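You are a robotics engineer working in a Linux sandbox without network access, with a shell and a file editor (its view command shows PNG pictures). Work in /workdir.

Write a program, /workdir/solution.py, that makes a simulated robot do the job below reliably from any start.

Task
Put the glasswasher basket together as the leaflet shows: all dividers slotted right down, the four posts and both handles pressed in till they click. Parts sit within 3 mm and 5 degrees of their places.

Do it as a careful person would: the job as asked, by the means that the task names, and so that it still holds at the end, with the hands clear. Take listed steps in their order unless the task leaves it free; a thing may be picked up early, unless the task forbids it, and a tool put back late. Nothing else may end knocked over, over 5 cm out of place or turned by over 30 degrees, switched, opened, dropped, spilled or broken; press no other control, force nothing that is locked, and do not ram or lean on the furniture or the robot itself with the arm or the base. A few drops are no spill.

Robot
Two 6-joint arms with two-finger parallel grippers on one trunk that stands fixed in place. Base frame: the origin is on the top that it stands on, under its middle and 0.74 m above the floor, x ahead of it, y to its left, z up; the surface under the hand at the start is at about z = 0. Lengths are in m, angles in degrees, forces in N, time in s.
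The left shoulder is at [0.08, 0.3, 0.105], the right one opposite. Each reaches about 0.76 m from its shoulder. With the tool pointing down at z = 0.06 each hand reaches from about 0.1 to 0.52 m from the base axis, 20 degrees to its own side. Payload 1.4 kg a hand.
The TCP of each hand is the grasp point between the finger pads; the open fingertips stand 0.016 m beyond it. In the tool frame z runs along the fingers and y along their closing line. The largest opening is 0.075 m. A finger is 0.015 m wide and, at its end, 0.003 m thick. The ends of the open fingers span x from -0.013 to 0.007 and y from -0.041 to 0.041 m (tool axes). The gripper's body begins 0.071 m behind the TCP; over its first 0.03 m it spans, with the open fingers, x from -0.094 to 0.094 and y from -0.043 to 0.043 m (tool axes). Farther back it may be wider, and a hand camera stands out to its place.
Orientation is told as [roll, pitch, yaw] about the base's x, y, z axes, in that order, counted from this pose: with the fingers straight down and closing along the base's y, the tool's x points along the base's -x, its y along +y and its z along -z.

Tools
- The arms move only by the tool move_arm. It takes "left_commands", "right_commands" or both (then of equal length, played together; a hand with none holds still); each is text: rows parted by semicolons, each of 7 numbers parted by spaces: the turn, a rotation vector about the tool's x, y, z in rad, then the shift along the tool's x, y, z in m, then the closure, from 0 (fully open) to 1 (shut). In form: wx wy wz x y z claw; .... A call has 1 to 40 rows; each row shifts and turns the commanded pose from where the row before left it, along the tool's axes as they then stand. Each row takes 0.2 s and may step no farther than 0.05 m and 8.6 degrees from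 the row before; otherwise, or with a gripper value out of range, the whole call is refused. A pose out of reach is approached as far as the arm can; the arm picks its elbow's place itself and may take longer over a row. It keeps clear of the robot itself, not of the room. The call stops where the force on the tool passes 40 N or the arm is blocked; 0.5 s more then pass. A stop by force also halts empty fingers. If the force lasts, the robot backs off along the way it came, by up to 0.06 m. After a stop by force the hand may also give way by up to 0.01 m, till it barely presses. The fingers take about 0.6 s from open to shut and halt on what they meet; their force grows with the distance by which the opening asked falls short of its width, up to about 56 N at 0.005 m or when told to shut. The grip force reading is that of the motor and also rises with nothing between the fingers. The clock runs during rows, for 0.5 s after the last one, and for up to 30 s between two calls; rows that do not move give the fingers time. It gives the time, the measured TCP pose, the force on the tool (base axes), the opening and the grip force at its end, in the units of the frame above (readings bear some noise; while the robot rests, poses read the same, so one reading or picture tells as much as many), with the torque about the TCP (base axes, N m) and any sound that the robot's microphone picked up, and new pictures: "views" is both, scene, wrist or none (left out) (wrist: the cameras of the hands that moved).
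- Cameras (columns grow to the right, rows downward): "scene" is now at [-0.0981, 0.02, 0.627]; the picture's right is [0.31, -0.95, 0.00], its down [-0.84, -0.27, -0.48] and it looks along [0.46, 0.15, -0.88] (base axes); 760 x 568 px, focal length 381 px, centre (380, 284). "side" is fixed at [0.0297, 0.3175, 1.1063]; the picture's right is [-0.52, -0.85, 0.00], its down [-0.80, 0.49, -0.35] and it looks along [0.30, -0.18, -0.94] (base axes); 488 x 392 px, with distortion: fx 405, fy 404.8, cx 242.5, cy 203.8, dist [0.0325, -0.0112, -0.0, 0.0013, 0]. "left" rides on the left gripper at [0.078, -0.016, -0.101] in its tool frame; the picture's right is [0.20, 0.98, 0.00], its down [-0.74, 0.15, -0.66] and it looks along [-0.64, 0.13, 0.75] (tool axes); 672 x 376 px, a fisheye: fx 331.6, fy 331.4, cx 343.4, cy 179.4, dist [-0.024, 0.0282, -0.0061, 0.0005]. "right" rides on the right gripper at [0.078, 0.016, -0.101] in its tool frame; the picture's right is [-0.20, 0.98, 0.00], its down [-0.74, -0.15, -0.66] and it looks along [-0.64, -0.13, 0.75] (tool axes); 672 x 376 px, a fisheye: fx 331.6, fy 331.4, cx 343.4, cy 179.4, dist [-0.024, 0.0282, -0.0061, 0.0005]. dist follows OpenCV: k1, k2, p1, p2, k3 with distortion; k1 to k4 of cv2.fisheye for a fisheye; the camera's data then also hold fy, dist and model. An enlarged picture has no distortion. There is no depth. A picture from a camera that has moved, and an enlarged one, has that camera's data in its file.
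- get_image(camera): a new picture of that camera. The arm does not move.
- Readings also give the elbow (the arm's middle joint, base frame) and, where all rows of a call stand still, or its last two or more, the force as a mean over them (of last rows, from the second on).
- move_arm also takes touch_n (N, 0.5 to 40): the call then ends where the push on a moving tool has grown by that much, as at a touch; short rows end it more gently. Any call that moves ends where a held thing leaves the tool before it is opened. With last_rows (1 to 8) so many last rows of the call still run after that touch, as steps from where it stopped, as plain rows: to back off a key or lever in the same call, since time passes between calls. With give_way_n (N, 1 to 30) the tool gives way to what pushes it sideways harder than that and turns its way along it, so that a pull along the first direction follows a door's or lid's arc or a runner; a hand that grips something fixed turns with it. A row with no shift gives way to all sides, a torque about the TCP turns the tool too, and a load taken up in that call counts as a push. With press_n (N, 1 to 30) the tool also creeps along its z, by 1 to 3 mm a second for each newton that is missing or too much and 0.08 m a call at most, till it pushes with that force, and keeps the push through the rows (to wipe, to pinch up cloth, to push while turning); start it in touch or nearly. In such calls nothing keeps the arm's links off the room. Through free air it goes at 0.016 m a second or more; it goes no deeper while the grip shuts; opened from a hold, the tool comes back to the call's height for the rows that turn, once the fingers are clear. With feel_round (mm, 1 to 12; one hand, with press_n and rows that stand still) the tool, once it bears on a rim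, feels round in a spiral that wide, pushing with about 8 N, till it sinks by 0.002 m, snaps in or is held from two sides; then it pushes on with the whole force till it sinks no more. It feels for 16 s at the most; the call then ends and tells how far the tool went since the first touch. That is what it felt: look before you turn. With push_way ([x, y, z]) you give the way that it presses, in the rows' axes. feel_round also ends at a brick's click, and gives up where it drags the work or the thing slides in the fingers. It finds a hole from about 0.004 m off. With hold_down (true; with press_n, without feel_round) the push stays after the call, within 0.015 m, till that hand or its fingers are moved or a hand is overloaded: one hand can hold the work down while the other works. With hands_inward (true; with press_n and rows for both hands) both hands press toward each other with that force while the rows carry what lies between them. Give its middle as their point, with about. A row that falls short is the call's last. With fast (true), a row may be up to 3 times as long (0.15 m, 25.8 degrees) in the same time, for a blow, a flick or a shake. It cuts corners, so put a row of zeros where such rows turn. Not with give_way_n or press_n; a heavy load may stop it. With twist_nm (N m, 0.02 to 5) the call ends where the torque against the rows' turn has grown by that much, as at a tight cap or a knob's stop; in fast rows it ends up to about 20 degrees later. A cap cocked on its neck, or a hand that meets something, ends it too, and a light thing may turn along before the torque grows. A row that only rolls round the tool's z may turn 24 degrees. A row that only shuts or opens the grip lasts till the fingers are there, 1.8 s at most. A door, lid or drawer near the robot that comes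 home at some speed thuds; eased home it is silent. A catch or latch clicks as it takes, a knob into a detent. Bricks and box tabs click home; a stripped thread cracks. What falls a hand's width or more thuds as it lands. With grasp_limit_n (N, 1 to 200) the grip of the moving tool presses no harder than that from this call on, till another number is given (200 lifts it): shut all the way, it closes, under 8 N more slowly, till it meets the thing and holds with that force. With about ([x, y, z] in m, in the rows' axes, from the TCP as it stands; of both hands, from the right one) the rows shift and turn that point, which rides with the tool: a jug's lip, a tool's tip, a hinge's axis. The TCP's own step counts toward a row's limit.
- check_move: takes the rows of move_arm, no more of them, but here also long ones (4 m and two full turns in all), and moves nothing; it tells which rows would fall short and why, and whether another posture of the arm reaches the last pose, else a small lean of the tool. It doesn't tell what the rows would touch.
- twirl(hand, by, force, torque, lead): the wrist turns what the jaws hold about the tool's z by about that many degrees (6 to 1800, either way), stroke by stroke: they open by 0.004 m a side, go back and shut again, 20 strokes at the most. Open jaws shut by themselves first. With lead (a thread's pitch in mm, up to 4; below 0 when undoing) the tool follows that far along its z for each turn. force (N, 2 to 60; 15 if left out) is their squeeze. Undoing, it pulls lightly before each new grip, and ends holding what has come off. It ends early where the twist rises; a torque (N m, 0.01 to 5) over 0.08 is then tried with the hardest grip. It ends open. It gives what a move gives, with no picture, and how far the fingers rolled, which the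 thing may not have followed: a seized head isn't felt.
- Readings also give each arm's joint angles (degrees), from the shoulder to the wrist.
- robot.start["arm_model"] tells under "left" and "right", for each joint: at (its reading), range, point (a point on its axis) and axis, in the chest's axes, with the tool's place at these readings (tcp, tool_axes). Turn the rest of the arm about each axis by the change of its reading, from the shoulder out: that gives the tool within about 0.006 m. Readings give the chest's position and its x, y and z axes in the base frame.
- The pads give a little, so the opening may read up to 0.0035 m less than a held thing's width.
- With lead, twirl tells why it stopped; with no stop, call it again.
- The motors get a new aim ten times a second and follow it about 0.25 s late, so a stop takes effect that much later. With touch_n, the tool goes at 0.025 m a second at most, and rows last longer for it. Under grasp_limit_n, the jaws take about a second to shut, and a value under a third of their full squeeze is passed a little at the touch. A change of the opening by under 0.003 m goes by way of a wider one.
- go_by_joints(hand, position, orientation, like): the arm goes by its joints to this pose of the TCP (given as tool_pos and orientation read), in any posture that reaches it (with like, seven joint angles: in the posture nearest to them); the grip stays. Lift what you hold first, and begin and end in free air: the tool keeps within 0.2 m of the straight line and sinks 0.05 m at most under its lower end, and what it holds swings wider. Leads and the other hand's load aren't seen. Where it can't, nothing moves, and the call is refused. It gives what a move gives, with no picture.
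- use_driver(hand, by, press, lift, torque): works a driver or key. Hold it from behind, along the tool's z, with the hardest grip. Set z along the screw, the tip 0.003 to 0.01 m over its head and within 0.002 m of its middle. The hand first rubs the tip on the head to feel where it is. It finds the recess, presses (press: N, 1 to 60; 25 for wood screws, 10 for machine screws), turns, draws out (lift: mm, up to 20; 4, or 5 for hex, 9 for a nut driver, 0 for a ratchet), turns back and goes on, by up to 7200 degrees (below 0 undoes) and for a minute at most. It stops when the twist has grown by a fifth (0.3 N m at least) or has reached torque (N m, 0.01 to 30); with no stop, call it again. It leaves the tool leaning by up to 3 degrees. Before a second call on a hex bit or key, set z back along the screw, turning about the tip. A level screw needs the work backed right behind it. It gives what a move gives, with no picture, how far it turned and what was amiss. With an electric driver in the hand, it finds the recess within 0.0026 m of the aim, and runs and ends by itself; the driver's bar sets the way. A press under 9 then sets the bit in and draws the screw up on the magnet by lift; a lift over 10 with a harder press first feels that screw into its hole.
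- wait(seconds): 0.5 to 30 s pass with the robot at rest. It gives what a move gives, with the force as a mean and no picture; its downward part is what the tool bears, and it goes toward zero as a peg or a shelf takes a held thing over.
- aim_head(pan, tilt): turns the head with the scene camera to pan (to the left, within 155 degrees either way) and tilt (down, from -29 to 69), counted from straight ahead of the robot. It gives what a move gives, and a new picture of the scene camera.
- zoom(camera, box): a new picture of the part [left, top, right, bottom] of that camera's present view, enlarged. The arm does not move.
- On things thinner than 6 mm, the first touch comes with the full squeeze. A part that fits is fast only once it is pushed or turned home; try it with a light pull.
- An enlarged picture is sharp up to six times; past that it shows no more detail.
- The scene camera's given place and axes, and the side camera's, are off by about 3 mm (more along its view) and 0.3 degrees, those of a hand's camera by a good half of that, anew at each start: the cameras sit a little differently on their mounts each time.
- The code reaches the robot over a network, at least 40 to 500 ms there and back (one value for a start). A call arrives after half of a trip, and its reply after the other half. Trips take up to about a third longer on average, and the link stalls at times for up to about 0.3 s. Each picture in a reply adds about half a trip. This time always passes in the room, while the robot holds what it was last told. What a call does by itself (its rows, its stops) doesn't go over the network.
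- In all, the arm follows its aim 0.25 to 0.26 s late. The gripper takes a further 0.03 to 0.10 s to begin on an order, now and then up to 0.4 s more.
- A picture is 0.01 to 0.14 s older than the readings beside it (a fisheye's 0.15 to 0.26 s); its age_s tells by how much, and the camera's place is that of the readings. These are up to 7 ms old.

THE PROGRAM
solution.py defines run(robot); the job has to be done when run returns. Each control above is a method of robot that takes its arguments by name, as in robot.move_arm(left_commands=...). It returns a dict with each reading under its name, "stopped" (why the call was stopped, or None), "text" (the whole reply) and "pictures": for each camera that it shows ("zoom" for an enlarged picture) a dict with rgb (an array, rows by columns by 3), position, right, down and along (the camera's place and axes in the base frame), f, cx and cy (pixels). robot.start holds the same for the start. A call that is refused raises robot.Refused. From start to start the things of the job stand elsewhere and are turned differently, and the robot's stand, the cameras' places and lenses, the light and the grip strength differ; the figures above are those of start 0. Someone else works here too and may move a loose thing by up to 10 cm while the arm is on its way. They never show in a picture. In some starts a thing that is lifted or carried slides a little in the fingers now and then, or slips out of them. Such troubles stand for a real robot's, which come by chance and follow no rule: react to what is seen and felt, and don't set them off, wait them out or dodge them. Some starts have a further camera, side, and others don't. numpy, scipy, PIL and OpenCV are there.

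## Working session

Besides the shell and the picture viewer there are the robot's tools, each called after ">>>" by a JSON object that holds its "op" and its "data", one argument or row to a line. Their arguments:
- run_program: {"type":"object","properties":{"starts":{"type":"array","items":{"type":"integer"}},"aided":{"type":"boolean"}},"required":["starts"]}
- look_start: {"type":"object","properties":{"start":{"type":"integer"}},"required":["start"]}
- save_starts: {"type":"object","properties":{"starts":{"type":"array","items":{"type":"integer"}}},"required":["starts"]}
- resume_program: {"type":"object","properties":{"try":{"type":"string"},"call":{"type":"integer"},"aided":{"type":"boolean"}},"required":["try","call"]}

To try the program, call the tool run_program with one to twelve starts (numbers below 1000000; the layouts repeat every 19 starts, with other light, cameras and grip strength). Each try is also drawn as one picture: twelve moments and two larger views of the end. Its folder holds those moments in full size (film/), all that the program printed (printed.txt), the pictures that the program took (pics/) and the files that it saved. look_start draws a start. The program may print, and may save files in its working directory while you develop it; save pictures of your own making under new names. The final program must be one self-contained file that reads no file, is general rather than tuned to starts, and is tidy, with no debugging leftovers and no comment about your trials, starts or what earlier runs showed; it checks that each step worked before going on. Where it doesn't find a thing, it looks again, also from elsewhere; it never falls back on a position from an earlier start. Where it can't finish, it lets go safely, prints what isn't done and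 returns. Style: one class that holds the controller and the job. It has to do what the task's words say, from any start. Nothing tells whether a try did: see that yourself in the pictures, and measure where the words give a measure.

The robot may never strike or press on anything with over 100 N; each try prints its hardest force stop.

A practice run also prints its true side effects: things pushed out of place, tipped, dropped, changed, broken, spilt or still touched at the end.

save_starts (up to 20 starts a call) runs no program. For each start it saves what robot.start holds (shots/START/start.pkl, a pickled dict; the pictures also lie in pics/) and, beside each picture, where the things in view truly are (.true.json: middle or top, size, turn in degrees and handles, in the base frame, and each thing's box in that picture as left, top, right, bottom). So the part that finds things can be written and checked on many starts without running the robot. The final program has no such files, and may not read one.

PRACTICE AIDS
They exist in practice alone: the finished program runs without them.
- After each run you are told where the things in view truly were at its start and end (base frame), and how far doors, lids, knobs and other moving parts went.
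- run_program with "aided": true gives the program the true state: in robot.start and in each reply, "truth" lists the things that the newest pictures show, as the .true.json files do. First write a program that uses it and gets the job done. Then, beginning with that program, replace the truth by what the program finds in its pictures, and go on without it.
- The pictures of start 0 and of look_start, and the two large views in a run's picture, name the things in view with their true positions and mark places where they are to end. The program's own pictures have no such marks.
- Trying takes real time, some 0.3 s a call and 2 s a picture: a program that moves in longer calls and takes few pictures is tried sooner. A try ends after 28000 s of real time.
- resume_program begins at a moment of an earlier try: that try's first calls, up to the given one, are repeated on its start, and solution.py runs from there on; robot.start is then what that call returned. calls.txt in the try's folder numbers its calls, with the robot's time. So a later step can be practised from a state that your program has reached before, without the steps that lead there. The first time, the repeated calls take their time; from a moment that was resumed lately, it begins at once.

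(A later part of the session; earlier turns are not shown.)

```bash
cd /workdir && cat src/c_vision.py
```

```text
# ---------------------------------------------------------------- pictures
# A group is a list of (shape, pose) that move as one.  A view is an undistorted picture with
# its camera, and with the things (a group) and balls that may hide something in it.

def camera_pose(picture):
    return frame(picture['position'], [picture['right'], picture['down'], picture['along']])


def white_balance(rgb):
    """Channel gains that make the commonest near-grey tone grey."""
    pixels = rgb[::4, ::4].reshape(-1, 3).astype(float)
    pixels = pixels[(pixels.min(1) > 50) & (pixels.max(1) < 245)]
    tones = pixels / pixels.mean(1, keepdims=True)
    grey = np.ones(3)
    for share in (60, 40, 30):
        off = np.linalg.norm(tones - grey, axis=1)
        grey = np.median(tones[off <= np.percentile(off, share)], axis=0)
    return np.float32(1 / grey)


def tint(rgb, colour):
    """How well pixels show a colour; from about 1 up they do."""
    r, g, b = np.moveaxis(rgb, -1, 0)
    light = (r + g + b) / 3 + 12
    if colour == 'beige':
        redness = (r - g) / light
        return np.minimum(((r + g) / 2 - b) / light / .12,
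                          np.minimum(redness / .06 + 1.6, (.36 - redness) / .1))
    if colour == 'white':
        return np.minimum(2 - np.ptp(rgb, axis=-1) / light / .14, light / 100)
    if colour == 'dark':
        return np.minimum(2 - light / 130, 2 - np.ptp(rgb, axis=-1) / light / .3)
    if colour == 'red':
        return (r - np.maximum(g, b)) / light / .5
    if colour == 'green':
        return (g - np.maximum(r, b)) / light / .18
    return (b - np.maximum(r, g)) / light / .2


def project(view, points):
    local = apply(inv(view.pose), points)
    return local[..., :2] / np.maximum(local[..., 2:], MM) * view.focal + view.centre, local


def placed(T, group):
    return [(thing, T @ local) for thing, local in group]


def corners_of(group):
    signs = np.array(list(product(SIGNS, repeat=3)))
    return np.vstack([apply(T, box[:3] + signs * box[3:]) for thing, T in group for box in thing.boxes])


def hidden(points, eye, things=(), balls=()):
    """Which points have a thing or a ball between them and the eye."""
    result = np.zeros(len(points), bool)
    for thing, T in things:
        start = apply(inv(T), points)
        ray = (apply(inv(T), eye) - start + 1e-12)[:, None]
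        low, high = ((thing.boxes[:, :3] + side * thing.boxes[:, 3:] - start[:, None]) / ray
                     for side in SIGNS)
        enter, leave = np.minimum(low, high).max(2), np.maximum(low, high).min(2)
        result |= (np.maximum(enter, 0) < np.minimum(leave, 1)).any(1)
    if len(balls):
        middles, reach = balls[:, :3] - eye, np.linalg.norm(points - eye, axis=1)
        depth = unit(points - eye) @ middles.T
        near = dot(middles, middles) - depth ** 2 < balls[:, 3] ** 2
        result |= (near & (depth > .04) & (depth < reach[:, None])).any(1)
    return result


def outline(thing, eye):
    """Place, direction and outward side of the edges that bound a thing as seen from the eye."""
    edges = thing.edges
    sight = unit(eye - edges[:, :3])
    a, b = dot(sight, edges[:, 6:9]), dot(sight, edges[:, 9:12])
    if thing is BASKET:
        edges = edges[(b > .15) & ~hidden(edges[:, :3], eye, [(thing, pose())])]
        return edges[:, :3], edges[:, 3:6], edges[:, 6:9]
    edges, sight, a, b = (values[a * b < 0] for values in (edges, sight, a, b))
    out = unit(np.abs(b)[:, None] * edges[:, 6:9] + np.abs(a)[:, None] * edges[:, 9:12])
    points = edges[:, :3] + edges[:, 12:] * out
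    steps = np.outer(SIGNS, np.geomspace(.8, 130, 26)).reshape(-1, 1)
    rays = (points / MM + (.6 + .45 * edges[:, 12:] / MM) * out)[:, None] + steps * sight[:, None]
    free = ~np.any([inside(rays).any(1) for inside in thing.inside], axis=0)
    return points[free], edges[free, 3:6], out[free]


def visible_edges(group, T, view):
    """The outlines that a view may show of a group at T, in the group's own frame.  The telling
    ones, by which a fit is judged, are those that are surely in sight."""
    eye, rows = view.pose[:3, 3], []
    cores = view.balls - np.maximum(view.balls - .01, 0) * (0, 0, 0, .4)
    for index, (thing, local) in enumerate(group):
        points, direction, out = outline(thing, apply(inv(T @ local), eye))
        others = view.things + placed(T, group[:index] + group[index + 1:])
        places = apply(T @ local, points)
        free = ~hidden(places, eye, others, cores)
        telling = ((points[:, 2] > .05) | (thing is not BASKET)) & ~hidden(places, eye, balls=view.balls)
        rows.append(np.c_[apply(local, points), direction @ local[:3, :3].T, out @ local[:3, :3].T,
                          np.full(len(points), index), telling][free])
    return np.vstack(rows)


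def match_edges(group, edges, T, view, width):
    """Looks across each edge, up to width away, for the border of its thing's colour."""
    pixels, local = project(view, apply(T, edges[:, :3]))
    tangent, outward = (project(view, apply(T, edges[:, :3] + 1e-4 * edges[:, i:i + 3]))[0] - pixels
                        for i in (3, 6))
    tangent = unit(tangent)
    normal = tangent[:, ::-1] * (-1, 1)
    spread = dot(outward, normal)
    limit = np.array(view.image.shape[1::-1]) - 4
    seen = (local[:, 2] > .02) & ((pixels > 3) & (pixels < limit)).all(1) & (np.abs(spread) > .04)
    normal = (normal * np.sign(spread)[:, None])[seen]
    edges, pixels, tangent = edges[seen], pixels[seen], tangent[seen]
    reach = np.clip(width * view.focal / local[seen, 2], 2, 24)
    match = Record(points=edges[:, :3], normal=normal, pixels=pixels, reach=reach,
                   owner=edges[:, 9].astype(int), telling=edges[:, 10] > 0, found=reach < 0)
    if not len(edges):
        return match
    offsets = np.arange(-2 * int(reach.max()) - 5, 2 * int(reach.max()) + 6) / 2
    across = pixels[:, None] + offsets[:, None] * normal[:, None]
    profile = sum(cv2.remap(view.image, np.float32(across + step * tangent[:, None]), None,
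                            cv2.INTER_CUBIC, borderMode=cv2.BORDER_REPLICATE) for step in (-.7, .7)) / 2
    change = profile[:, 4:-2] - profile[:, 2:-4]
    slope = np.sqrt(np.einsum('ijk,ijk->ij', change, change))
    offsets = offsets[3:-3]
    peak = (slope > np.roll(slope, 1, 1)) & (slope >= np.roll(slope, -1, 1)) & (slope > 4)
    peak &= np.abs(offsets) <= reach[:, None]
    peak[:, [0, -1]] = False
    row, column = np.nonzero(peak)
    inside, outside = profile[row, column], profile[row, column + 6]
    merit = np.sqrt(np.minimum(slope[row, column], 40)) * np.exp(-(offsets[column] / reach[row]) ** 2)
    for index, (thing, _) in enumerate(group):
        own = match.owner[row] == index
        within = tint(inside[own], thing.colour)
        if thing is BASKET:
            merit[own] *= (within > .7) & ((inside[own] - outside[own]) @ (.5, .5, -1) > 0)
        else:
            merit[own] *= (within > .8) * np.where(tint(outside[own], thing.colour) < .8 * within, 1, .25)
    score = np.zeros_like(slope)
    score[row, column] = merit
    best = np.maximum(score.argmax(1), 1)
    a, b, c = (slope[np.arange(len(best)), best + i] for i in (-1, 0, 1))
    offset = offsets[best] + np.clip((a - c) / np.minimum(a - 2 * b + c, -1e-6), -1, 1) / 4
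    match.pixels, match.found = pixels + offset[:, None] * normal, score.max(1) > 0
    return match


def doubt(axes, turn, shift):
    """How far something may be turned (degrees) and shifted (mm) in the frame axes."""
    return Record(axes=axes, sigma=np.r_[np.ones(3) * turn * DEG, np.ones(3) * shift * MM])


def moved(sightings, doubts, state):
    """The move for each doubt, and the pose that each sighting's group then has."""
    moves = [d.axes @ pose(state[..., i, 3:], state[..., i, :3]) @ inv(d.axes) for i, d in enumerate(doubts)]
    return moves, [reduce(np.matmul, [*map(np.linalg.matrix_power, moves, senses), guess])
                   for _, guess, _, senses in sightings]


def refine(sightings, doubts, state):
    """Finds the moves, one for each doubt, that lay the edges of the sightings on those seen.

    A sighting is a group, its guessed pose, a view, and for each doubt whether it moves the
    group (1), the camera (-1) or neither against the other (0).
    """
    weight = np.diag(np.hstack([d.sigma for d in doubts]) ** -2.)
    moves, places = moved(sightings, doubts, state)
    for width in (8, 5, 3, 1.5, 1):
        if width in (8, 1.5):
            edges = [visible_edges(group, T, view) for (group, _, view, _), T in zip(sightings, places)]
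        matches = [match_edges(group, e, T, view, width * MM)
                   for (group, _, view, _), e, T in zip(sightings, edges, places)]
        for _ in range(3):
            matrix, vector = weight.copy(), weight @ state.ravel()
            for (_, _, view, senses), m, T in zip(sightings, matches, places):
                points = apply(T, m.points)
                pixels, local = project(view, points)
                depth = np.maximum(local[:, 2:], MM)
                m.error = dot(pixels - m.pixels, m.normal)
                pull = np.c_[m.normal, -dot(m.normal, local[:, :2] / depth)] * view.focal / depth
                pull = pull @ view.pose[:3, :3].T
                slopes = np.hstack([sense * values @ d.axes[:3, :3] for sense, d in zip(senses, doubts)
                                    for values in (np.cross(points - d.axes[:3, 3], pull), pull)])
                trust = m.found / (1 + (4 * m.error / m.reach) ** 2) / np.maximum(1, m.reach / 3) ** 2
                matrix += slopes.T @ (slopes * trust[:, None])
                vector += slopes.T @ (trust * m.error)
            state = state - np.linalg.solve(matrix, vector).reshape(-1, 6)
            moves, places = moved(sightings, doubts, state)
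    for m in matches:
        m.hit = m.found & (np.abs(m.error) < .4 * m.reach + .2)
    hits, seen = np.array([((m.hit & m.telling).sum(), m.telling.sum()) for m in matches]).T
    shares = hits / np.maximum(seen, 20)
    quality = np.average(shares, weights=np.minimum(seen, 50) + 1)
    return Record(moves=moves, pose=places[0], places=places, state=state, matches=matches, shares=shares,
                  quality=quality, merit=quality - .003 * np.sum(state.ravel() ** 2 @ weight))


def beginnings(sightings, doubts):
    """Of many random moves, those that lay the shapes best on their colours."""
    probes = []
    for group, guess, view, _ in sightings:
        edges = visible_edges(group, guess, view)
        pixels, local = project(view, apply(guess, edges[:, :3]))
        size = np.array(view.image.shape[1::-1])
        edges = edges[(np.abs(pixels / size - .5) < .6).all(1) & (local[:, 2] > .02) & (edges[:, 10] > 0)]
        small = cv2.resize(view.image, None, fx=.25, fy=.25, interpolation=cv2.INTER_AREA)
        masks = []
        for thing, _ in group:
            mask = np.clip(tint(small, thing.colour), 0, 1)
            if thing is BASKET:
                mask *= small.mean(2) / (np.percentile(mask * small.mean(2), 97) + 1)
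            masks.append(cv2.GaussianBlur(mask, (0, 0), 1.5))
        probes.append((edges[::len(edges) // 120 + 1], np.array(masks), view))
    random, sigma = np.random.default_rng(0), np.array([d.sigma for d in doubts])
    best = np.zeros((80, len(doubts), 6))
    for spread in (1, .4, .25, .15):
        states = np.repeat(best, 25, 0) + spread * random.normal(size=(2000, len(doubts), 6))
        score = -.002 * (states ** 2).sum((1, 2))
        for (edges, masks, view), T in zip(probes, moved(sightings, doubts, states * sigma)[1]):
            for side in SIGNS:
                pixels = project(view, apply(T, edges[:, :3] + side * .005 * edges[:, 6:9]))[0] / 4
                column, row = np.moveaxis(np.clip(pixels, 0, np.array(masks.shape[:0:-1]) - 1).astype(int), -1, 0)
                score -= side * masks[edges[:, 9].astype(int), row, column].sum(1) / max(len(edges), 20)
        best = states[np.argsort(-score)[:len(best)]]
    chosen = []
    for state in best:
        if all(np.abs(state - other).max() > .6 for other in chosen):
            chosen.append(state)
    return chosen * sigma


def solve(sightings, doubts, enough=.75, tries=4, start=0):
    """The best of several refinements."""
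    best = refine(sightings, doubts, np.zeros((len(doubts), 6)) + start)
    if best.quality < enough:
        for state in beginnings(sightings, doubts)[:tries]:
            best = max(best, refine(sightings, doubts, state), key=lambda result: result.merit)
            if best.quality >= enough:
                break
    return best


def fit(group, view, guess, turn, shift, **options):
    """The pose of a group near a guess."""
    return solve([(group, guess, view, [1])], [doubt(guess, turn, shift)], **options)


def search(group, view, count=4):
    """The likeliest poses on the table for a group, judged by where its colours show."""
    cell, border = .005, 45
    xs, ys = np.arange(-.3, 1.15, cell), np.arange(-1, 1.1, cell)
    ground = np.stack(np.meshgrid(xs, ys, [0], indexing='ij'), -1)[:, :, 0]
    covered = np.ones(view.image.shape[:2], np.float32)
    if view.things:
        hull = cv2.convexHull(np.int32(project(view, corners_of(view.things))[0]))
        cv2.fillConvexPoly(covered, hull, 0)
    light = view.image.mean(2) + 12
    darker = np.minimum(4 - 4 * light / cv2.blur(light, (25, 25)), tint(view.image, 'dark')) / 2
    layers, spots = {}, []
    for thing, local in group:
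        for x, y, z in apply(local, thing.spots):
            key = thing.colour, round(z, 3)
            if key not in layers:
                mask = darker if thing.colour == 'dark' else 2 * tint(view.image, thing.colour) - 1
                mask = np.clip(mask, 0, 1) * covered
                layer = cv2.remap(mask, np.float32(project(view, ground + z * Z)[0]), None, cv2.INTER_LINEAR)
                layers[key] = cv2.GaussianBlur(layer, (0, 0), .7) * (.1 if thing.colour == 'white' else 1)
            spots.append((layers[key], complex(x, y) / cell))
    peaks = []
    for yaw in np.arange(0, 360, 3) * DEG:
        score = np.zeros((len(xs) - 2 * border, len(ys) - 2 * border), np.float32)
        for layer, spot in spots:
            spot = spot * np.exp(1j * yaw) + border * (1 + 1j)
            score += layer[round(spot.real):, round(spot.imag):][:score.shape[0], :score.shape[1]]
        i, j = np.unravel_index(score.argmax(), score.shape)
        peaks.append((score[i, j], pose(ground[i + border, j + border], yaw * Z)))
    chosen = []
    for _, T in sorted(peaks, key=lambda peak: -peak[0]):
        if len(chosen) < count and all(np.abs(T - other).max() > .08 for other in chosen):
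            chosen.append(T)
    return chosen
```

```bash
cd /workdir && cat src/d_arms.py
```

```text
# ---------------------------------------------------------------- arms

JOINTS = [0, 1, 3, 4, 5, 6]
STIFFNESS = np.array([80, 80, 80, 10, 10, 10])  # N m per radian


def arm_geometry(start, side):
    model = start['arm_model'][side]
    chest = frame(start['chest position'], start['chest axes'])
    arm = Record(side=side, sign=1 if side == 'left' else -1,
                 at=np.radians(model['at'])[JOINTS], limits=np.radians(model['range'])[JOINTS],
                 points=apply(chest, np.array(model['point'])[JOINTS]),
                 axes=unit(np.array(model['axis'])[JOINTS]) @ chest[:3, :3].T,
                 tool=chest @ frame(model['tcp'], model['tool_axes']))
    base, shoulder, elbow, cuff, wrist, roll = arm.points
    arm.wrist = wrist + arm.axes[4] * dot(roll - wrist, arm.axes[4])
    arm.straight = arm.at[2] - np.arccos(dot(unit(elbow - shoulder), unit(cuff - elbow)))
    arm.limits += np.array([1, -1]) * DEG
    arm.limits[2, 0] = arm.straight + 9 * DEG
    arm.foot = np.array([(*base[:2] + (0, y), .04, .045) for y in (-.07, .07)])
    motor = unit(wrist - arm.wrist)
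    links = [(0, base * (1, 1, .5), shoulder, 2, .06), (1, shoulder, elbow, 5, .045),
             (2, elbow, cuff, 5, .045), (3, cuff, arm.wrist, 2, .042),
             (3, arm.wrist + .05 * motor, arm.wrist + .075 * motor, 2, .04)]
    arm.links = [(link, np.c_[np.linspace(a, b, count), [radius] * count])
                 for link, a, b, count, radius in links]
    return arm


def link_poses(arm, q):
    T = pose(turn=(q - arm.at)[..., None] * arm.axes)
    T[..., :3, 3] = arm.points - (T[..., :3, :3] @ arm.points[..., None])[..., 0]
    for i in range(1, 6):
        T[..., i, :, :] = T[..., i - 1, :, :] @ T[..., i, :, :]
    return T


def tool_at(arm, q):
    return link_poses(arm, q)[..., 5, :, :] @ arm.tool


def jacobian(arm, q):
    """Shift and turn of the tool for a turn of each joint."""
    links = link_poses(arm, q)
    axes = (links[:, :3, :3] @ arm.axes[..., None])[..., 0]
    points = apply(links, arm.points[:, None])[:, 0]
    return np.c_[np.cross(axes, (links[5] @ arm.tool)[:3, 3] - points), axes].T


def joints_for(arm, tools):
    """Joint angles, with the elbow up, for tool poses or as near to them as the arm gets."""
    def in_plane(vector, normal):
        return dot(vector, np.cross(normal, Z)) - 1j * vector[..., 2]

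    motion = tools @ inv(arm.tool)
    rotation = motion[..., :3, :3]
    base, shoulder, elbow, cuff = arm.points[:4]
    pitch_axis, swing_axis, roll_axis = arm.axes[3:]
    wrist = rotation @ arm.wrist + motion[..., :3, 3] - base
    normal = unit(np.cross(Z, wrist))
    roll = rotation @ roll_axis
    swing = unit(np.cross(normal, roll))
    root, upper, fore, neck, ahead = in_plane(np.array(
        [shoulder - base, elbow - shoulder, cuff - elbow, arm.wrist - cuff, swing_axis]), pitch_axis)
    pitch = in_plane(swing, normal) / ahead
    span = in_plane(wrist, normal) - root - neck * pitch
    bend = (np.abs(span) ** 2 - abs(upper) ** 2 - abs(fore) ** 2) / (2 * abs(upper * fore))
    bend = np.arccos(np.clip(bend, -1, np.cos(arm.limits[2, 0] - arm.straight))) - np.angle(fore / upper)
    lean = np.angle(span) - np.angle(upper + fore * np.exp(1j * bend))
    own = (swing[..., None, :] @ rotation)[..., 0, :]
    q = arm.at + np.stack([
        np.arctan2(np.cross(pitch_axis, normal) @ arm.axes[0], normal @ pitch_axis),
        lean, bend, np.angle(pitch) - lean - bend,
        np.arccos(np.clip(dot(normal, roll), -1, 1)) - np.arccos(dot(pitch_axis, roll_axis)),
        np.arctan2(np.cross(own, swing_axis) @ roll_axis, own @ swing_axis)], -1)
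    return np.clip((q + np.pi) % (2 * np.pi) - np.pi, *arm.limits.T)


def slack(arm, q):
    """Degrees left to the nearest joint limit; 2 mm of stretch or of room ahead of the base count as one."""
    room = np.minimum(q - arm.limits[:, 0], arm.limits[:, 1] - q) / DEG
    stretch = np.cos((arm.limits[2, 0] - arm.straight) / 2) - np.cos((q[..., 2] - arm.straight) / 2)
    links = link_poses(arm, q)
    wrist = apply(links[..., 3, :, :], [arm.wrist])[..., 0, :] - arm.points[0]
    ahead = dot(wrist, links[..., 0, :3, :3] @ np.cross(arm.axes[1], Z))
    room[..., 4] -= 12
    return np.minimum(room.min(-1), np.minimum(stretch * .51, ahead - .05) / .002)


def hand_balls(sign, opening):
    """Balls (place, radius) that fill a gripper and its camera, in the tool's frame."""
    balls = []
    for z, far, count in ((14, -5, 4), (9, -12, 4), (3, -19, 4), (-6, -29, 5),
                          (-17, -43, 5), (-31, -64, 5), (-46, -90, 6)):
        radius = 1.5 + .18 * (16 - z)
        balls += [(x, side * (opening / MM / 2 + radius), z, radius) for side in SIGNS
                  for x in np.linspace(8 - radius, far + radius, count)]
    balls += [(x, y, -71, 15) for x in (-79, -55, -30, -6) for y in (-29, 0, 29)]
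    balls += [(-44, 0, z, 31) for z in (-105, -135)] + [(-78, 0, -96, 19)]
    balls += [(x, -sign * 12, -115, 9) for x in (0, 20, 40, 60)] + [(86, -sign * 16, -111, 18)]
    return np.array(balls) * MM


def carried(T, balls):
    places = apply(T, balls[:, :3])
    return np.concatenate([places, np.broadcast_to(balls[:, 3:], places.shape[:-1] + (1,))], -1)


def link_balls(arm, q):
    links = link_poses(arm, q)
    return np.concatenate([carried(links[..., i, :, :], balls) for i, balls in arm.links], -2)


def gap(balls, others):
    """Least distance between sets of balls."""
    a, b = balls[..., :3], others[..., :3]
    squares = dot(a, a)[..., None] + dot(b, b)[..., None, :] - 2 * a @ np.swapaxes(b, -1, -2)
    return (np.sqrt(np.abs(squares)) - balls[..., 3:] - others[..., None, :, 3]).min((-1, -2))


def clearance(balls, things):
    """Least distance from each set of balls to the table and the things, up to 5 cm."""
    every = np.float32(balls.reshape(-1, 4))
    room = np.minimum(every[:, 2] - every[:, 3], .05)
    for thing, T in things:
        local = apply(np.float32(inv(T)), every[:, :3])
        low = (thing.boxes[:, :3] - thing.boxes[:, 3:]).min(0) - .05
        high = (thing.boxes[:, :3] + thing.boxes[:, 3:]).max(0) + .05
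        near = np.flatnonzero(np.maximum(low - local, local - high).max(1) < every[:, 3])
        beyond = np.abs(local[near, None] - thing.boxes[:, :3]) - thing.boxes[:, 3:]
        apart = np.linalg.norm(np.maximum(beyond, 0), axis=2) + np.minimum(beyond.max(2), 0)
        room[near] = np.minimum(room[near], apart.min(1) - every[near, 3])
    return room.reshape(balls.shape[:-1]).min(-1)


def corrected(arm, tools, sense=1):
    """True poses of the hand for poses as read (sense 1), or the other way round (sense -1)."""
    wrist = link_poses(arm, joints_for(arm, tools))[..., 4, :3, :3]
    result = pose(turn=sense * wrist @ arm.twist) @ tools
    result[..., :3, 3] = tools[..., :3, 3] + sense * arm.offset
    return result
```

```bash
cd /workdir && cat src/e_job.py
```

```text
# ---------------------------------------------------------------- the job

FULL_OPENING = .075
HOVER = .03
RELAY_COST, IMPOSSIBLE = 5, 1000
ATTEMPTS = 6


def raised(T, height):
    return pose(height * Z) @ T


def over(tools, top):
    """Poses above these from which a hand can safely look at a part with this top."""
    back = tools @ pose(-.025 * Z)
    return pose(np.maximum(0, top + .038 - back[..., 2:3, 3]) * Z) @ back


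def on_table(T):
    return pose(T[:3, 3] * (1, 1, 0), turn_of(T) * Z)


def sits(kind, T, place):
    """Whether a part that was seen at T is in this place."""
    return T is not None and np.abs(apply(inv(place) @ T, kind.ends) - kind.ends).max() < .004


def penalty(shortfall):
    return np.maximum(shortfall, 0) ** 2


class BasketAssembly:
    """The controller and the job.  A step that fails raises RuntimeError."""

    def __init__(self, robot):
        self.robot, self.state = robot, robot.start
        self.pictures = dict(robot.start['pictures'])
        self.gains = {name: white_balance(picture['rgb']) for name, picture in self.pictures.items()}
        self.arms = [arm_geometry(robot.start, side) for side in ('left', 'right')]
        for arm in self.arms:
            arm.command = self.reading(arm)
            arm.mount = inv(arm.command) @ camera_pose(self.pictures[arm.side])
            arm.opening, arm.load, arm.in_step, arm.tried = FULL_OPENING, None, False, []
            arm.twist, arm.offset, arm.offsets = np.zeros(3), np.zeros(3), []
        self.levelling, self.heading = pose(), 0
        self.basket = None
        self.seated, self.loose = [], []
        self.snapped = False
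        self.failures = (RuntimeError, robot.Refused)
        self.pans = [Record(pose=None, racks=racks, parts=list(stock)) for racks, stock in zip(RACKS, STOCKS)]
        self.fixtures = [(Record(boxes=np.array([(-.04, 0, .35, .07, .03, .35)])), pose())]

    # ------------------------------------------------------------ readings

    def reading(self, arm):
        angles = Rotation.from_euler('xyz', self.state[arm.side + '_orientation'], degrees=True)
        return pose(self.state[arm.side + '_tool_pos'], angles.as_rotvec()) @ HAND_DOWN

    def joints(self, arm):
        return np.radians(self.state[arm.side + '_joint angles'])[JOINTS]

    def tool(self, arm):
        return corrected(arm, self.reading(arm))

    def other(self, arm):
        return self.arms[arm is self.arms[0]]

    def eye(self):
        return apply(self.levelling, self.pictures['scene']['position'])

    def body(self, arm):
        hand = hand_balls(arm.sign, self.state[arm.side + '_gripper_width'])
        return np.vstack([arm.foot, link_balls(arm, self.joints(arm)), carried(self.tool(arm), hand)])

    def assembly(self):
        return [(BASKET, pose())] + self.seated + self.loose

    def things(self):
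        """All that stands on the table, as far as it is known."""
        things = list(self.fixtures)
        if self.basket is not None:
            things += placed(self.basket, self.assembly())
        for pan in self.pans:
            if pan.pose is not None:
                things += placed(pan.pose, [(PAN, pose())] + pan.racks + pan.parts)
        return things

    def loads(self):
        return [(arm.load.kind, self.tool(arm) @ inv(arm.load.grip)) for arm in self.arms if arm.load]

    # ------------------------------------------------------------ moving

    def play(self, arm, commands, rest=2):
        """Sends the hand through these poses, as read, or as near to them as it gets."""
        commands = list(commands) or [arm.command]
        commands = tool_at(arm, joints_for(arm, np.array(commands + commands[-1:] * rest)))
        closure = np.clip(1 - arm.opening / FULL_OPENING, 0, 1)
        for batch in np.split(commands, range(40, len(commands), 40)):
            steps = inv([arm.command, *batch[:-1]]) @ batch
            rows = np.c_[turn_of(steps), steps[:, :3, 3], np.full(len(steps), closure)]
            text = '; '.join(' '.join(f'{value:.6f}' for value in row) for row in rows)
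            self.state = self.robot.move_arm(**{arm.side + '_commands': text})
            arm.command = batch[-1]
            self.snapped |= 'snap' in self.state['text']
            if self.state['stopped'] or 'out of reach' in self.state['text']:
                arm.command, arm.in_step = self.reading(arm), False
                raise RuntimeError(self.state['stopped'] or f'the {arm.side} arm fell short')
            if arm.load and not self.holds(arm, arm.load.kind):
                raise RuntimeError(f'the {arm.load.kind.name} has slipped out')

    def holds(self, arm, kind):
        return max(kind.thickness - .0045, .001) < self.state[arm.side + '_gripper_width'] < kind.thickness + .003

    def get_in_step(self, arm):
        """Rows count from the robot's commanded pose; this makes that pose known."""
        here = {'position': 'tool_pos', 'orientation': 'orientation', 'like': 'joint angles'}
        reading = self.reading(arm)
        with suppress(self.robot.Refused):
            self.state = self.robot.go_by_joints(hand=arm.side, **{
                name: list(self.state[f'{arm.side}_{key}']) for name, key in here.items()})
            arm.command, arm.in_step = reading, True

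    def glide(self, arm, *commands, step=.012, **options):
        way = []
        for start, end in zip((arm.command,) + commands, commands):
            way += between(start, end, step)
        self.play(arm, way, **options)

    def set_opening(self, arm, opening):
        arm.opening = opening
        self.play(arm, [], rest=4)

    def settle(self, arm, tool):
        """Brings the hand to a nearby true pose, making up for the joints' friction."""
        target = corrected(arm, tool, -1)
        for share in (1, .9, .7, .7):
            miss = inv(self.reading(arm)) @ target
            if np.linalg.norm(miss[:3, 3]) < 1.5 * MM and np.linalg.norm(turn_of(miss)) < .8 * DEG:
                return
            self.glide(arm, arm.command @ pose(share * miss[:3, 3], share * turn_of(miss)))
            if self.lag(arm) > .02:
                raise RuntimeError(f'the {arm.side} hand is held up')

    def lag(self, arm):
        return np.linalg.norm(arm.command[:3, 3] - self.reading(arm)[:3, 3])

    def route(self, arm, start, end):
        """Joint angles along a short way that keeps the hand and its load clear."""
        things, neighbour = self.things(), self.body(self.other(arm))
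        own = hand_balls(arm.sign, max(arm.opening, self.state[arm.side + '_gripper_width']))
        if arm.load:
            own = np.vstack([own, carried(inv(arm.load.grip), arm.load.kind.balls)])

        def dense(corners, count):
            share = np.linspace(0, 1, count, endpoint=False)[:, None]
            return np.vstack([a + share * (b - a) for a, b in zip(corners, corners[1:])] + [end])

        def judge(vias):
            q = dense([start, *vias, end], 9)
            tools, links = corrected(arm, tool_at(arm, q)), link_balls(arm, q)
            balls = np.concatenate([carried(tools, own), links[:, 7:]], 1)
            room = np.minimum(clearance(balls, things), gap(balls, neighbour) - .01)
            room = np.min([room, gap(carried(tools, own), links[:, :7]), gap(carried(tools, own), arm.foot)], 0)
            steps = np.linalg.norm(np.diff(balls[:, ::6, :3], axis=0), axis=2).max(1)
            gone = np.r_[0, steps.cumsum()]
            wanted = np.minimum(.03, np.minimum(room[0] + .25 * gone, room[-1] + .25 * (gone[-1] - gone)))
            risk = penalty((wanted - room) / .005).max() + penalty(1 - slack(arm, q[1:-1])).max()
            return gone[-1] + risk, risk, vias

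        def drawn_back(q, height):
            for _ in range(3):
                slopes = jacobian(arm, q) * np.array([1, 1, 1, .2, .2, .2])[:, None]
                slopes[:, 3] *= q[3] < arm.limits[3, 1] - 8 * DEG
                q = q + slopes.T @ np.linalg.solve(slopes @ slopes.T + 1e-4 * np.eye(6), np.r_[Z, 0 * Z]) * height / 3
            return q

        best = judge([start + (end - start) / 3, end + (start - end) / 3])
        for a, b in product((.03, .07, .12), repeat=2):
            if best[1] > .1:
                best = min(best, judge([drawn_back(start, a), drawn_back(end, b)]), key=lambda way: way[0])
        random = np.random.default_rng(0)
        for attempt in range(250):
            if best[1] < .1 + attempt / 200:
                break
            change = random.normal(size=(2, 6)) * random.choice([3, 8, 20]) * DEG * (random.random((2, 6)) < .5)
            best = min(best, judge(best[2] + change), key=lambda way: way[0])
        if best[1] > 25:
            raise RuntimeError(f'no clear way for the {arm.side} arm')
        return dense([start, *best[2], end], 40)

    def travel(self, arm, tool):
        """Takes the hand through free air to a true pose."""
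        if not arm.in_step:
            self.get_in_step(arm)
        if arm.offsets:
            arm.offset = min(arm.offsets, key=lambda known: np.linalg.norm(known[0] - tool[:3, 3]))[1]
        target = corrected(arm, tool, -1)
        end = joints_for(arm, target)
        if np.linalg.norm((tool_at(arm, end) - target)[:3, 3]) > .015:
            raise RuntimeError(f'the {arm.side} arm does not reach there')
        way = tool_at(arm, self.route(arm, self.joints(arm), end))
        steps = inv(way[:-1]) @ way[1:]
        length = np.r_[0, np.maximum(np.linalg.norm(steps[:, :3, 3], axis=1) / .03,
                                     np.linalg.norm(turn_of(steps), axis=1) / (6 * DEG)).cumsum()]
        rows = np.arange(int(length[-1]) + 4)
        pace = np.minimum(1, (np.minimum(rows, rows[::-1]) + 1) / 4).cumsum()
        marks = np.searchsorted(length, pace[:-1] / pace[-1] * length[-1])
        self.glide(arm, *way[marks], target, step=.045)

    def park(self, arm):
        """Takes the arm out of the head camera's sight of the work."""
        place = arm.points[0] * (1, 1, 0) + (.24, .02 * arm.sign, .38)
        if np.linalg.norm(self.tool(arm)[:3, 3] - place) > .03:
            self.travel(arm, pose(place, -80 * DEG * Y) @ HAND_DOWN)

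    # ------------------------------------------------------------ looking

    def aim_head(self, heading):
        before = camera_pose(self.pictures['scene'])
        self.state = self.robot.aim_head(pan=float(heading), tilt=55)
        self.pictures['scene'] = self.state['pictures']['scene']
        turn = camera_pose(self.pictures['scene']) @ inv(before)
        self.levelling, self.heading = turn @ self.levelling @ inv(turn), heading

    def look_round(self, find, name):
        """Calls find with the head turned this way and that till it gives something."""
        for heading in (self.heading, self.heading, 45, -45, 0):
            self.aim_head(heading)
            found = find()
            if found is not None:
                return found
        raise RuntimeError(name + ' is not in sight')

    def view(self, camera, picture, correction):
        image = cv2.GaussianBlur(picture['rgb'].astype(np.float32) * self.gains[camera], (0, 0), .8)
        return Record(image=image, pose=correction @ camera_pose(picture), focal=picture['f'],
                      centre=np.array([picture['cx'], picture['cy']]), things=[],
                      balls=np.vstack([self.body(arm) for arm in self.arms]))

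    def scene_view(self, points=None):
        """The head camera's picture, enlarged round these points."""
        whole = self.view('scene', self.pictures['scene'], self.levelling)
        size = np.array(whole.image.shape[1::-1])
        pixels = np.array([0 * size, size]) if points is None else project(whole, points)[0]
        half = size / 2 * np.clip(((np.ptp(pixels, axis=0) + 24) / size).max(), 1 / 6, 1)
        middle = np.clip((pixels.min(0) + pixels.max(0)) / 2, half, size - half)
        box = [int(value) for value in (*(middle - half), *(middle + half))]
        return self.view('scene', self.robot.zoom(camera='scene', box=box)['pictures']['zoom'], self.levelling)

    def wrist_view(self, arm):
        height, width = self.pictures[arm.side]['rgb'].shape[:2]
        box = [int(.14 * width), 0, int(.86 * width), int(.7 * height)]
        picture = self.robot.zoom(camera=arm.side, box=box)['pictures']['zoom']
        return self.view(arm.side, picture, self.tool(arm) @ inv(self.reading(arm)))

    def learn_hand(self, arm, tool):
        """Notes how far the true pose of the hand is from its reading."""
        reading = self.reading(arm)
        wrist = link_poses(arm, self.joints(arm))[4, :3, :3]
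        arm.twist, arm.offset = turn_of(tool @ inv(reading)) @ wrist, (tool - reading)[:3, 3]
        arm.offsets = [known for known in arm.offsets if np.linalg.norm(known[0] - tool[:3, 3]) > .05]
        arm.offsets.append((tool[:3, 3], arm.offset))

    def locate_hand(self, arm, group, where, things=()):
        """Learns where the hand truly is from its camera's view of a group with a known pose."""
        view, tool = self.wrist_view(arm), self.tool(arm)
        view.things = list(things)
        result = solve([(group, where, view, [-1])], [doubt(tool, 1.5 if arm.offsets else 3, 6)], tries=8)
        if result.quality < .5:
            raise RuntimeError(f'the camera of the {arm.side} hand does not show what it should')
        self.learn_hand(arm, result.moves[0] @ tool)

    def search_basket(self):
        """Searches all that the head camera sees for the basket."""
        for guess in search([(BASKET, pose())], self.scene_view()):
            if self.basket is not None and dot(guess[:3, 0], self.basket[:3, 0]) < 0:
                guess = guess @ flat(0, 0, 0, 180)
            view = self.scene_view(apply(guess, corners_of([(BASKET, pose())])))
            view.things = self.loads()
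            result = fit(self.assembly(), view, guess, (.4, .4, 2), 8)
            if result.quality > .5:
                return result.pose
        return None

    def find_basket(self):
        """Finds the basket, faces it and corrects the head camera's pose by it."""
        seen = self.look_round(self.search_basket, 'the basket')
        self.heading = .7 * np.arctan2(seen[1, 3], seen[0, 3]) / DEG
        self.level_camera(self.look_round(self.search_basket, 'the basket'))

    def level_camera(self, seen):
        """Corrects the head camera's pose so that the basket stands flat on the table."""
        eye = self.eye()
        upright = pose(turn=np.cross(seen[:3, 2], Z))
        ray = upright[:3, :3] @ (seen[:3, 3] - eye)
        self.basket = upright @ seen
        self.basket[:3, 3] = eye - ray * eye[2] / ray[2]
        self.levelling = self.basket @ inv(seen) @ self.levelling

    def check_basket(self, view):
        """Follows the basket in a scene view; tells whether it was found near its last place."""
        view.things = self.loads()
        result = fit(self.assembly(), view, on_table(self.basket), (.15, .15, 1), (4, 4, .5), enough=.6)
        if result.quality > .55:
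            self.basket = result.pose
        return result.quality > .55

    def measure_pan(self, pan, guess):
        """Measures where a pan near this pose and the parts in it stand."""
        group, others = pan.racks + pan.parts, placed(self.basket, self.assembly()) + self.loads()
        view = self.scene_view(apply(guess, corners_of(group)))
        view.things = others
        result = fit(group, view, guess, (.3, .3, 2), (6, 6, 1.5))
        if result.quality < .55:
            return None
        pan.pose = on_table(result.pose)
        for index, (kind, local) in enumerate(pan.parts):
            view.things = others + placed(result.pose, pan.racks + pan.parts[:index] + pan.parts[index + 1:])
            own = fit([(kind, pose())], view, result.pose @ local, .1, (.2 if kind.pins else 4, .2, .2), enough=.6)
            if own.quality > .55:
                pan.parts[index] = kind, inv(result.pose) @ own.pose
        return pan

    def search_pan(self, pan):
        view = self.scene_view()
        view.things = placed(self.basket, self.assembly()) + self.loads()
        guesses = search(pan.racks + pan.parts, view)
        return next((pan for guess in guesses if self.measure_pan(pan, guess)), None)

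    def find_pan(self, pan):
        if pan.pose is None or not self.measure_pan(pan, pan.pose):
            ahead = self.heading
            self.look_round(lambda: self.search_pan(pan), 'a pan')
            self.aim_head(ahead)

    def sight_load(self, arm):
        """Measures the hand and the part in it against the basket; gives the part's pose.
        The part stays between the pads, but its weight may have drawn it down or turned it."""
        load, tool = arm.load, self.tool(arm)
        guess, held = tool @ inv(load.first_grip), [(load.kind, pose())]
        nearby = self.basket @ pose(np.clip(apply(inv(self.basket), guess[:3, 3]), -.1, .1) * (1, 1, 0) + .07 * Z)
        scene = self.scene_view(np.vstack([corners_of(placed(tool @ inv(load.grip), held)),
                                           apply(nearby, np.array(rectangle(0, 0, .1, .06)) @ [X, Y])]))
        self.check_basket(scene)
        wrist = self.wrist_view(arm)
        beyond = Record(**{**vars(wrist), 'things': self.loads()})
        scene.things = wrist.things = placed(self.basket, self.assembly())
        sightings = [(held, guess, scene, (1, 1)), (held, guess, wrist, (0, 1)),
                     (self.assembly(), self.basket, beyond, (-1, 0))]
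        pads = guess @ pose(load.first_grip[:3, 3])
        result = solve(sightings, [doubt(tool, 1, 4), doubt(pads, load.kind.play, (.7, 1, 7))],
                       start=np.outer((0, 1), load.slide))
        if result.quality < .5:
            raise RuntimeError(f'the {load.kind.name} and the basket are not seen as they should be')
        load.slide = result.state[1]
        self.learn_hand(arm, result.moves[0] @ tool)
        load.grip = inv(result.pose) @ result.moves[0] @ tool
        return result.pose

    # ------------------------------------------------------------ planning

    def stance_costs(self, arm, tools, opening, away, things):
        """How awkward it is for the hand to work at each pose and to get away from it."""
        shape, tools = tools.shape[:-2], tools.reshape(-1, 4, 4)
        costs = np.full(len(tools), np.inf)
        stations = np.stack([tools, away(tools)], 1)
        q = joints_for(arm, corrected(arm, stations, -1))
        room = slack(arm, q).min(1)
        able = room > 1
        if able.any():
            hand, links = carried(stations[able], hand_balls(arm.sign, opening)), link_balls(arm, q[able])
            balls = np.concatenate([hand, links[..., 7:, :]], 2)
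            own = np.minimum(gap(hand, links[..., :7, :]), gap(hand, arm.foot))
            free = np.min([clearance(balls, things), own - .004,
                           gap(balls[..., ::3, :], self.body(self.other(arm))) - .002], (0, 2))
            costs[able] = np.where(free > 1.5 * MM, penalty((12 - room[able]) / 3)
                                   + penalty((12 - free / MM) / 5), np.inf)
        return costs.reshape(shape)

    def fitting_costs(self, arm, kind, place, grips):
        """For each grip, the least cost of fitting the part, and the pose that it then has."""
        goals = self.basket @ place @ kind.turns
        tools = goals[:, None] @ grips
        costs = self.stance_costs(arm, tools, kind.thickness + .012,
                                  lambda T: raised(T, kind.entry + HOVER), self.things() + [(kind, goals[0])])
        hand, eye = hand_balls(arm.sign, kind.thickness), self.eye()
        for i, j in np.argwhere(np.isfinite(costs)):
            tool = raised(tools[i, j], kind.entry)
            balls = np.vstack([carried(tool, hand), link_balls(arm, joints_for(arm, tool))])
            costs[i, j] += 4 * hidden(apply(raised(goals[i], kind.entry), kind.spots), eye, balls=balls).mean()
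        tilt = np.arccos(np.clip(-grips[:, 2, 2], -1, 1)) / DEG
        costs += (grips[:, 0, 3] / .04) ** 2 + ((tilt - 20) / 25) ** 2
        return costs.min(0), goals[costs.argmin(0)]

    def taking_costs(self, arm, kind, where):
        """For each grip, the least cost of taking the part from there, and the hand's pose for it."""
        top = corners_of([(kind, where)])[:, 2].max()
        tools = where @ kind.turns[:, None] @ kind.grips
        costs = self.stance_costs(arm, tools, kind.thickness + .016, lambda T: over(T, top),
                                  self.things() + [(kind, where)])
        for failed in arm.tried:
            costs += 10 * np.exp(-np.sum(((tools - failed) * (5, 5, 5, 40)) ** 2, (-1, -2)))
        return costs.min(0) + (kind.grips[:, 0, 3] / .1) ** 2, where @ kind.turns[costs.argmin(0)]

    def plan(self, kind, sources, places, first=None):
        """Shares the places out among the parts and plans the hardest move, or that of the first part.
        If no arm does well both at a part and at its place, the part is first stood in another place."""
        def table(costs, poses):
            return np.array([[costs(arm, T)[0] for arm in self.arms] for T in poses])

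        put = table(lambda arm, place: self.fitting_costs(arm, kind, place, kind.grips), places)
        take = table(lambda arm, T: self.taking_costs(arm, kind, T), sources + [self.basket @ T for T in places])
        moves = np.minimum(take[:, None] + put, IMPOSSIBLE)
        direct, onward = np.split(moves.min((2, 3)), [len(sources)])
        ways = direct[..., None] + np.where(np.eye(len(places)), 0, RELAY_COST + onward)
        costs = ways.min(1)
        source, goal = max(zip(*linear_sum_assignment(costs)),
                           key=lambda pair: (pair[0] == first, costs[pair] % IMPOSSIBLE))
        if costs[source, goal] >= IMPOSSIBLE:
            raise RuntimeError(f'no way to bring a {kind.name} to its place')
        place = ways[source, :, goal].argmin()
        side, grip = np.unravel_index(moves[source, place].argmin(), moves.shape[2:])
        return Record(arm=self.arms[side], source=source, grip=kind.grips[grip], place=places[place], goal=places[goal],
                      pose=self.taking_costs(self.arms[side], kind, sources[source])[1][grip], cost=costs[source, goal])
```

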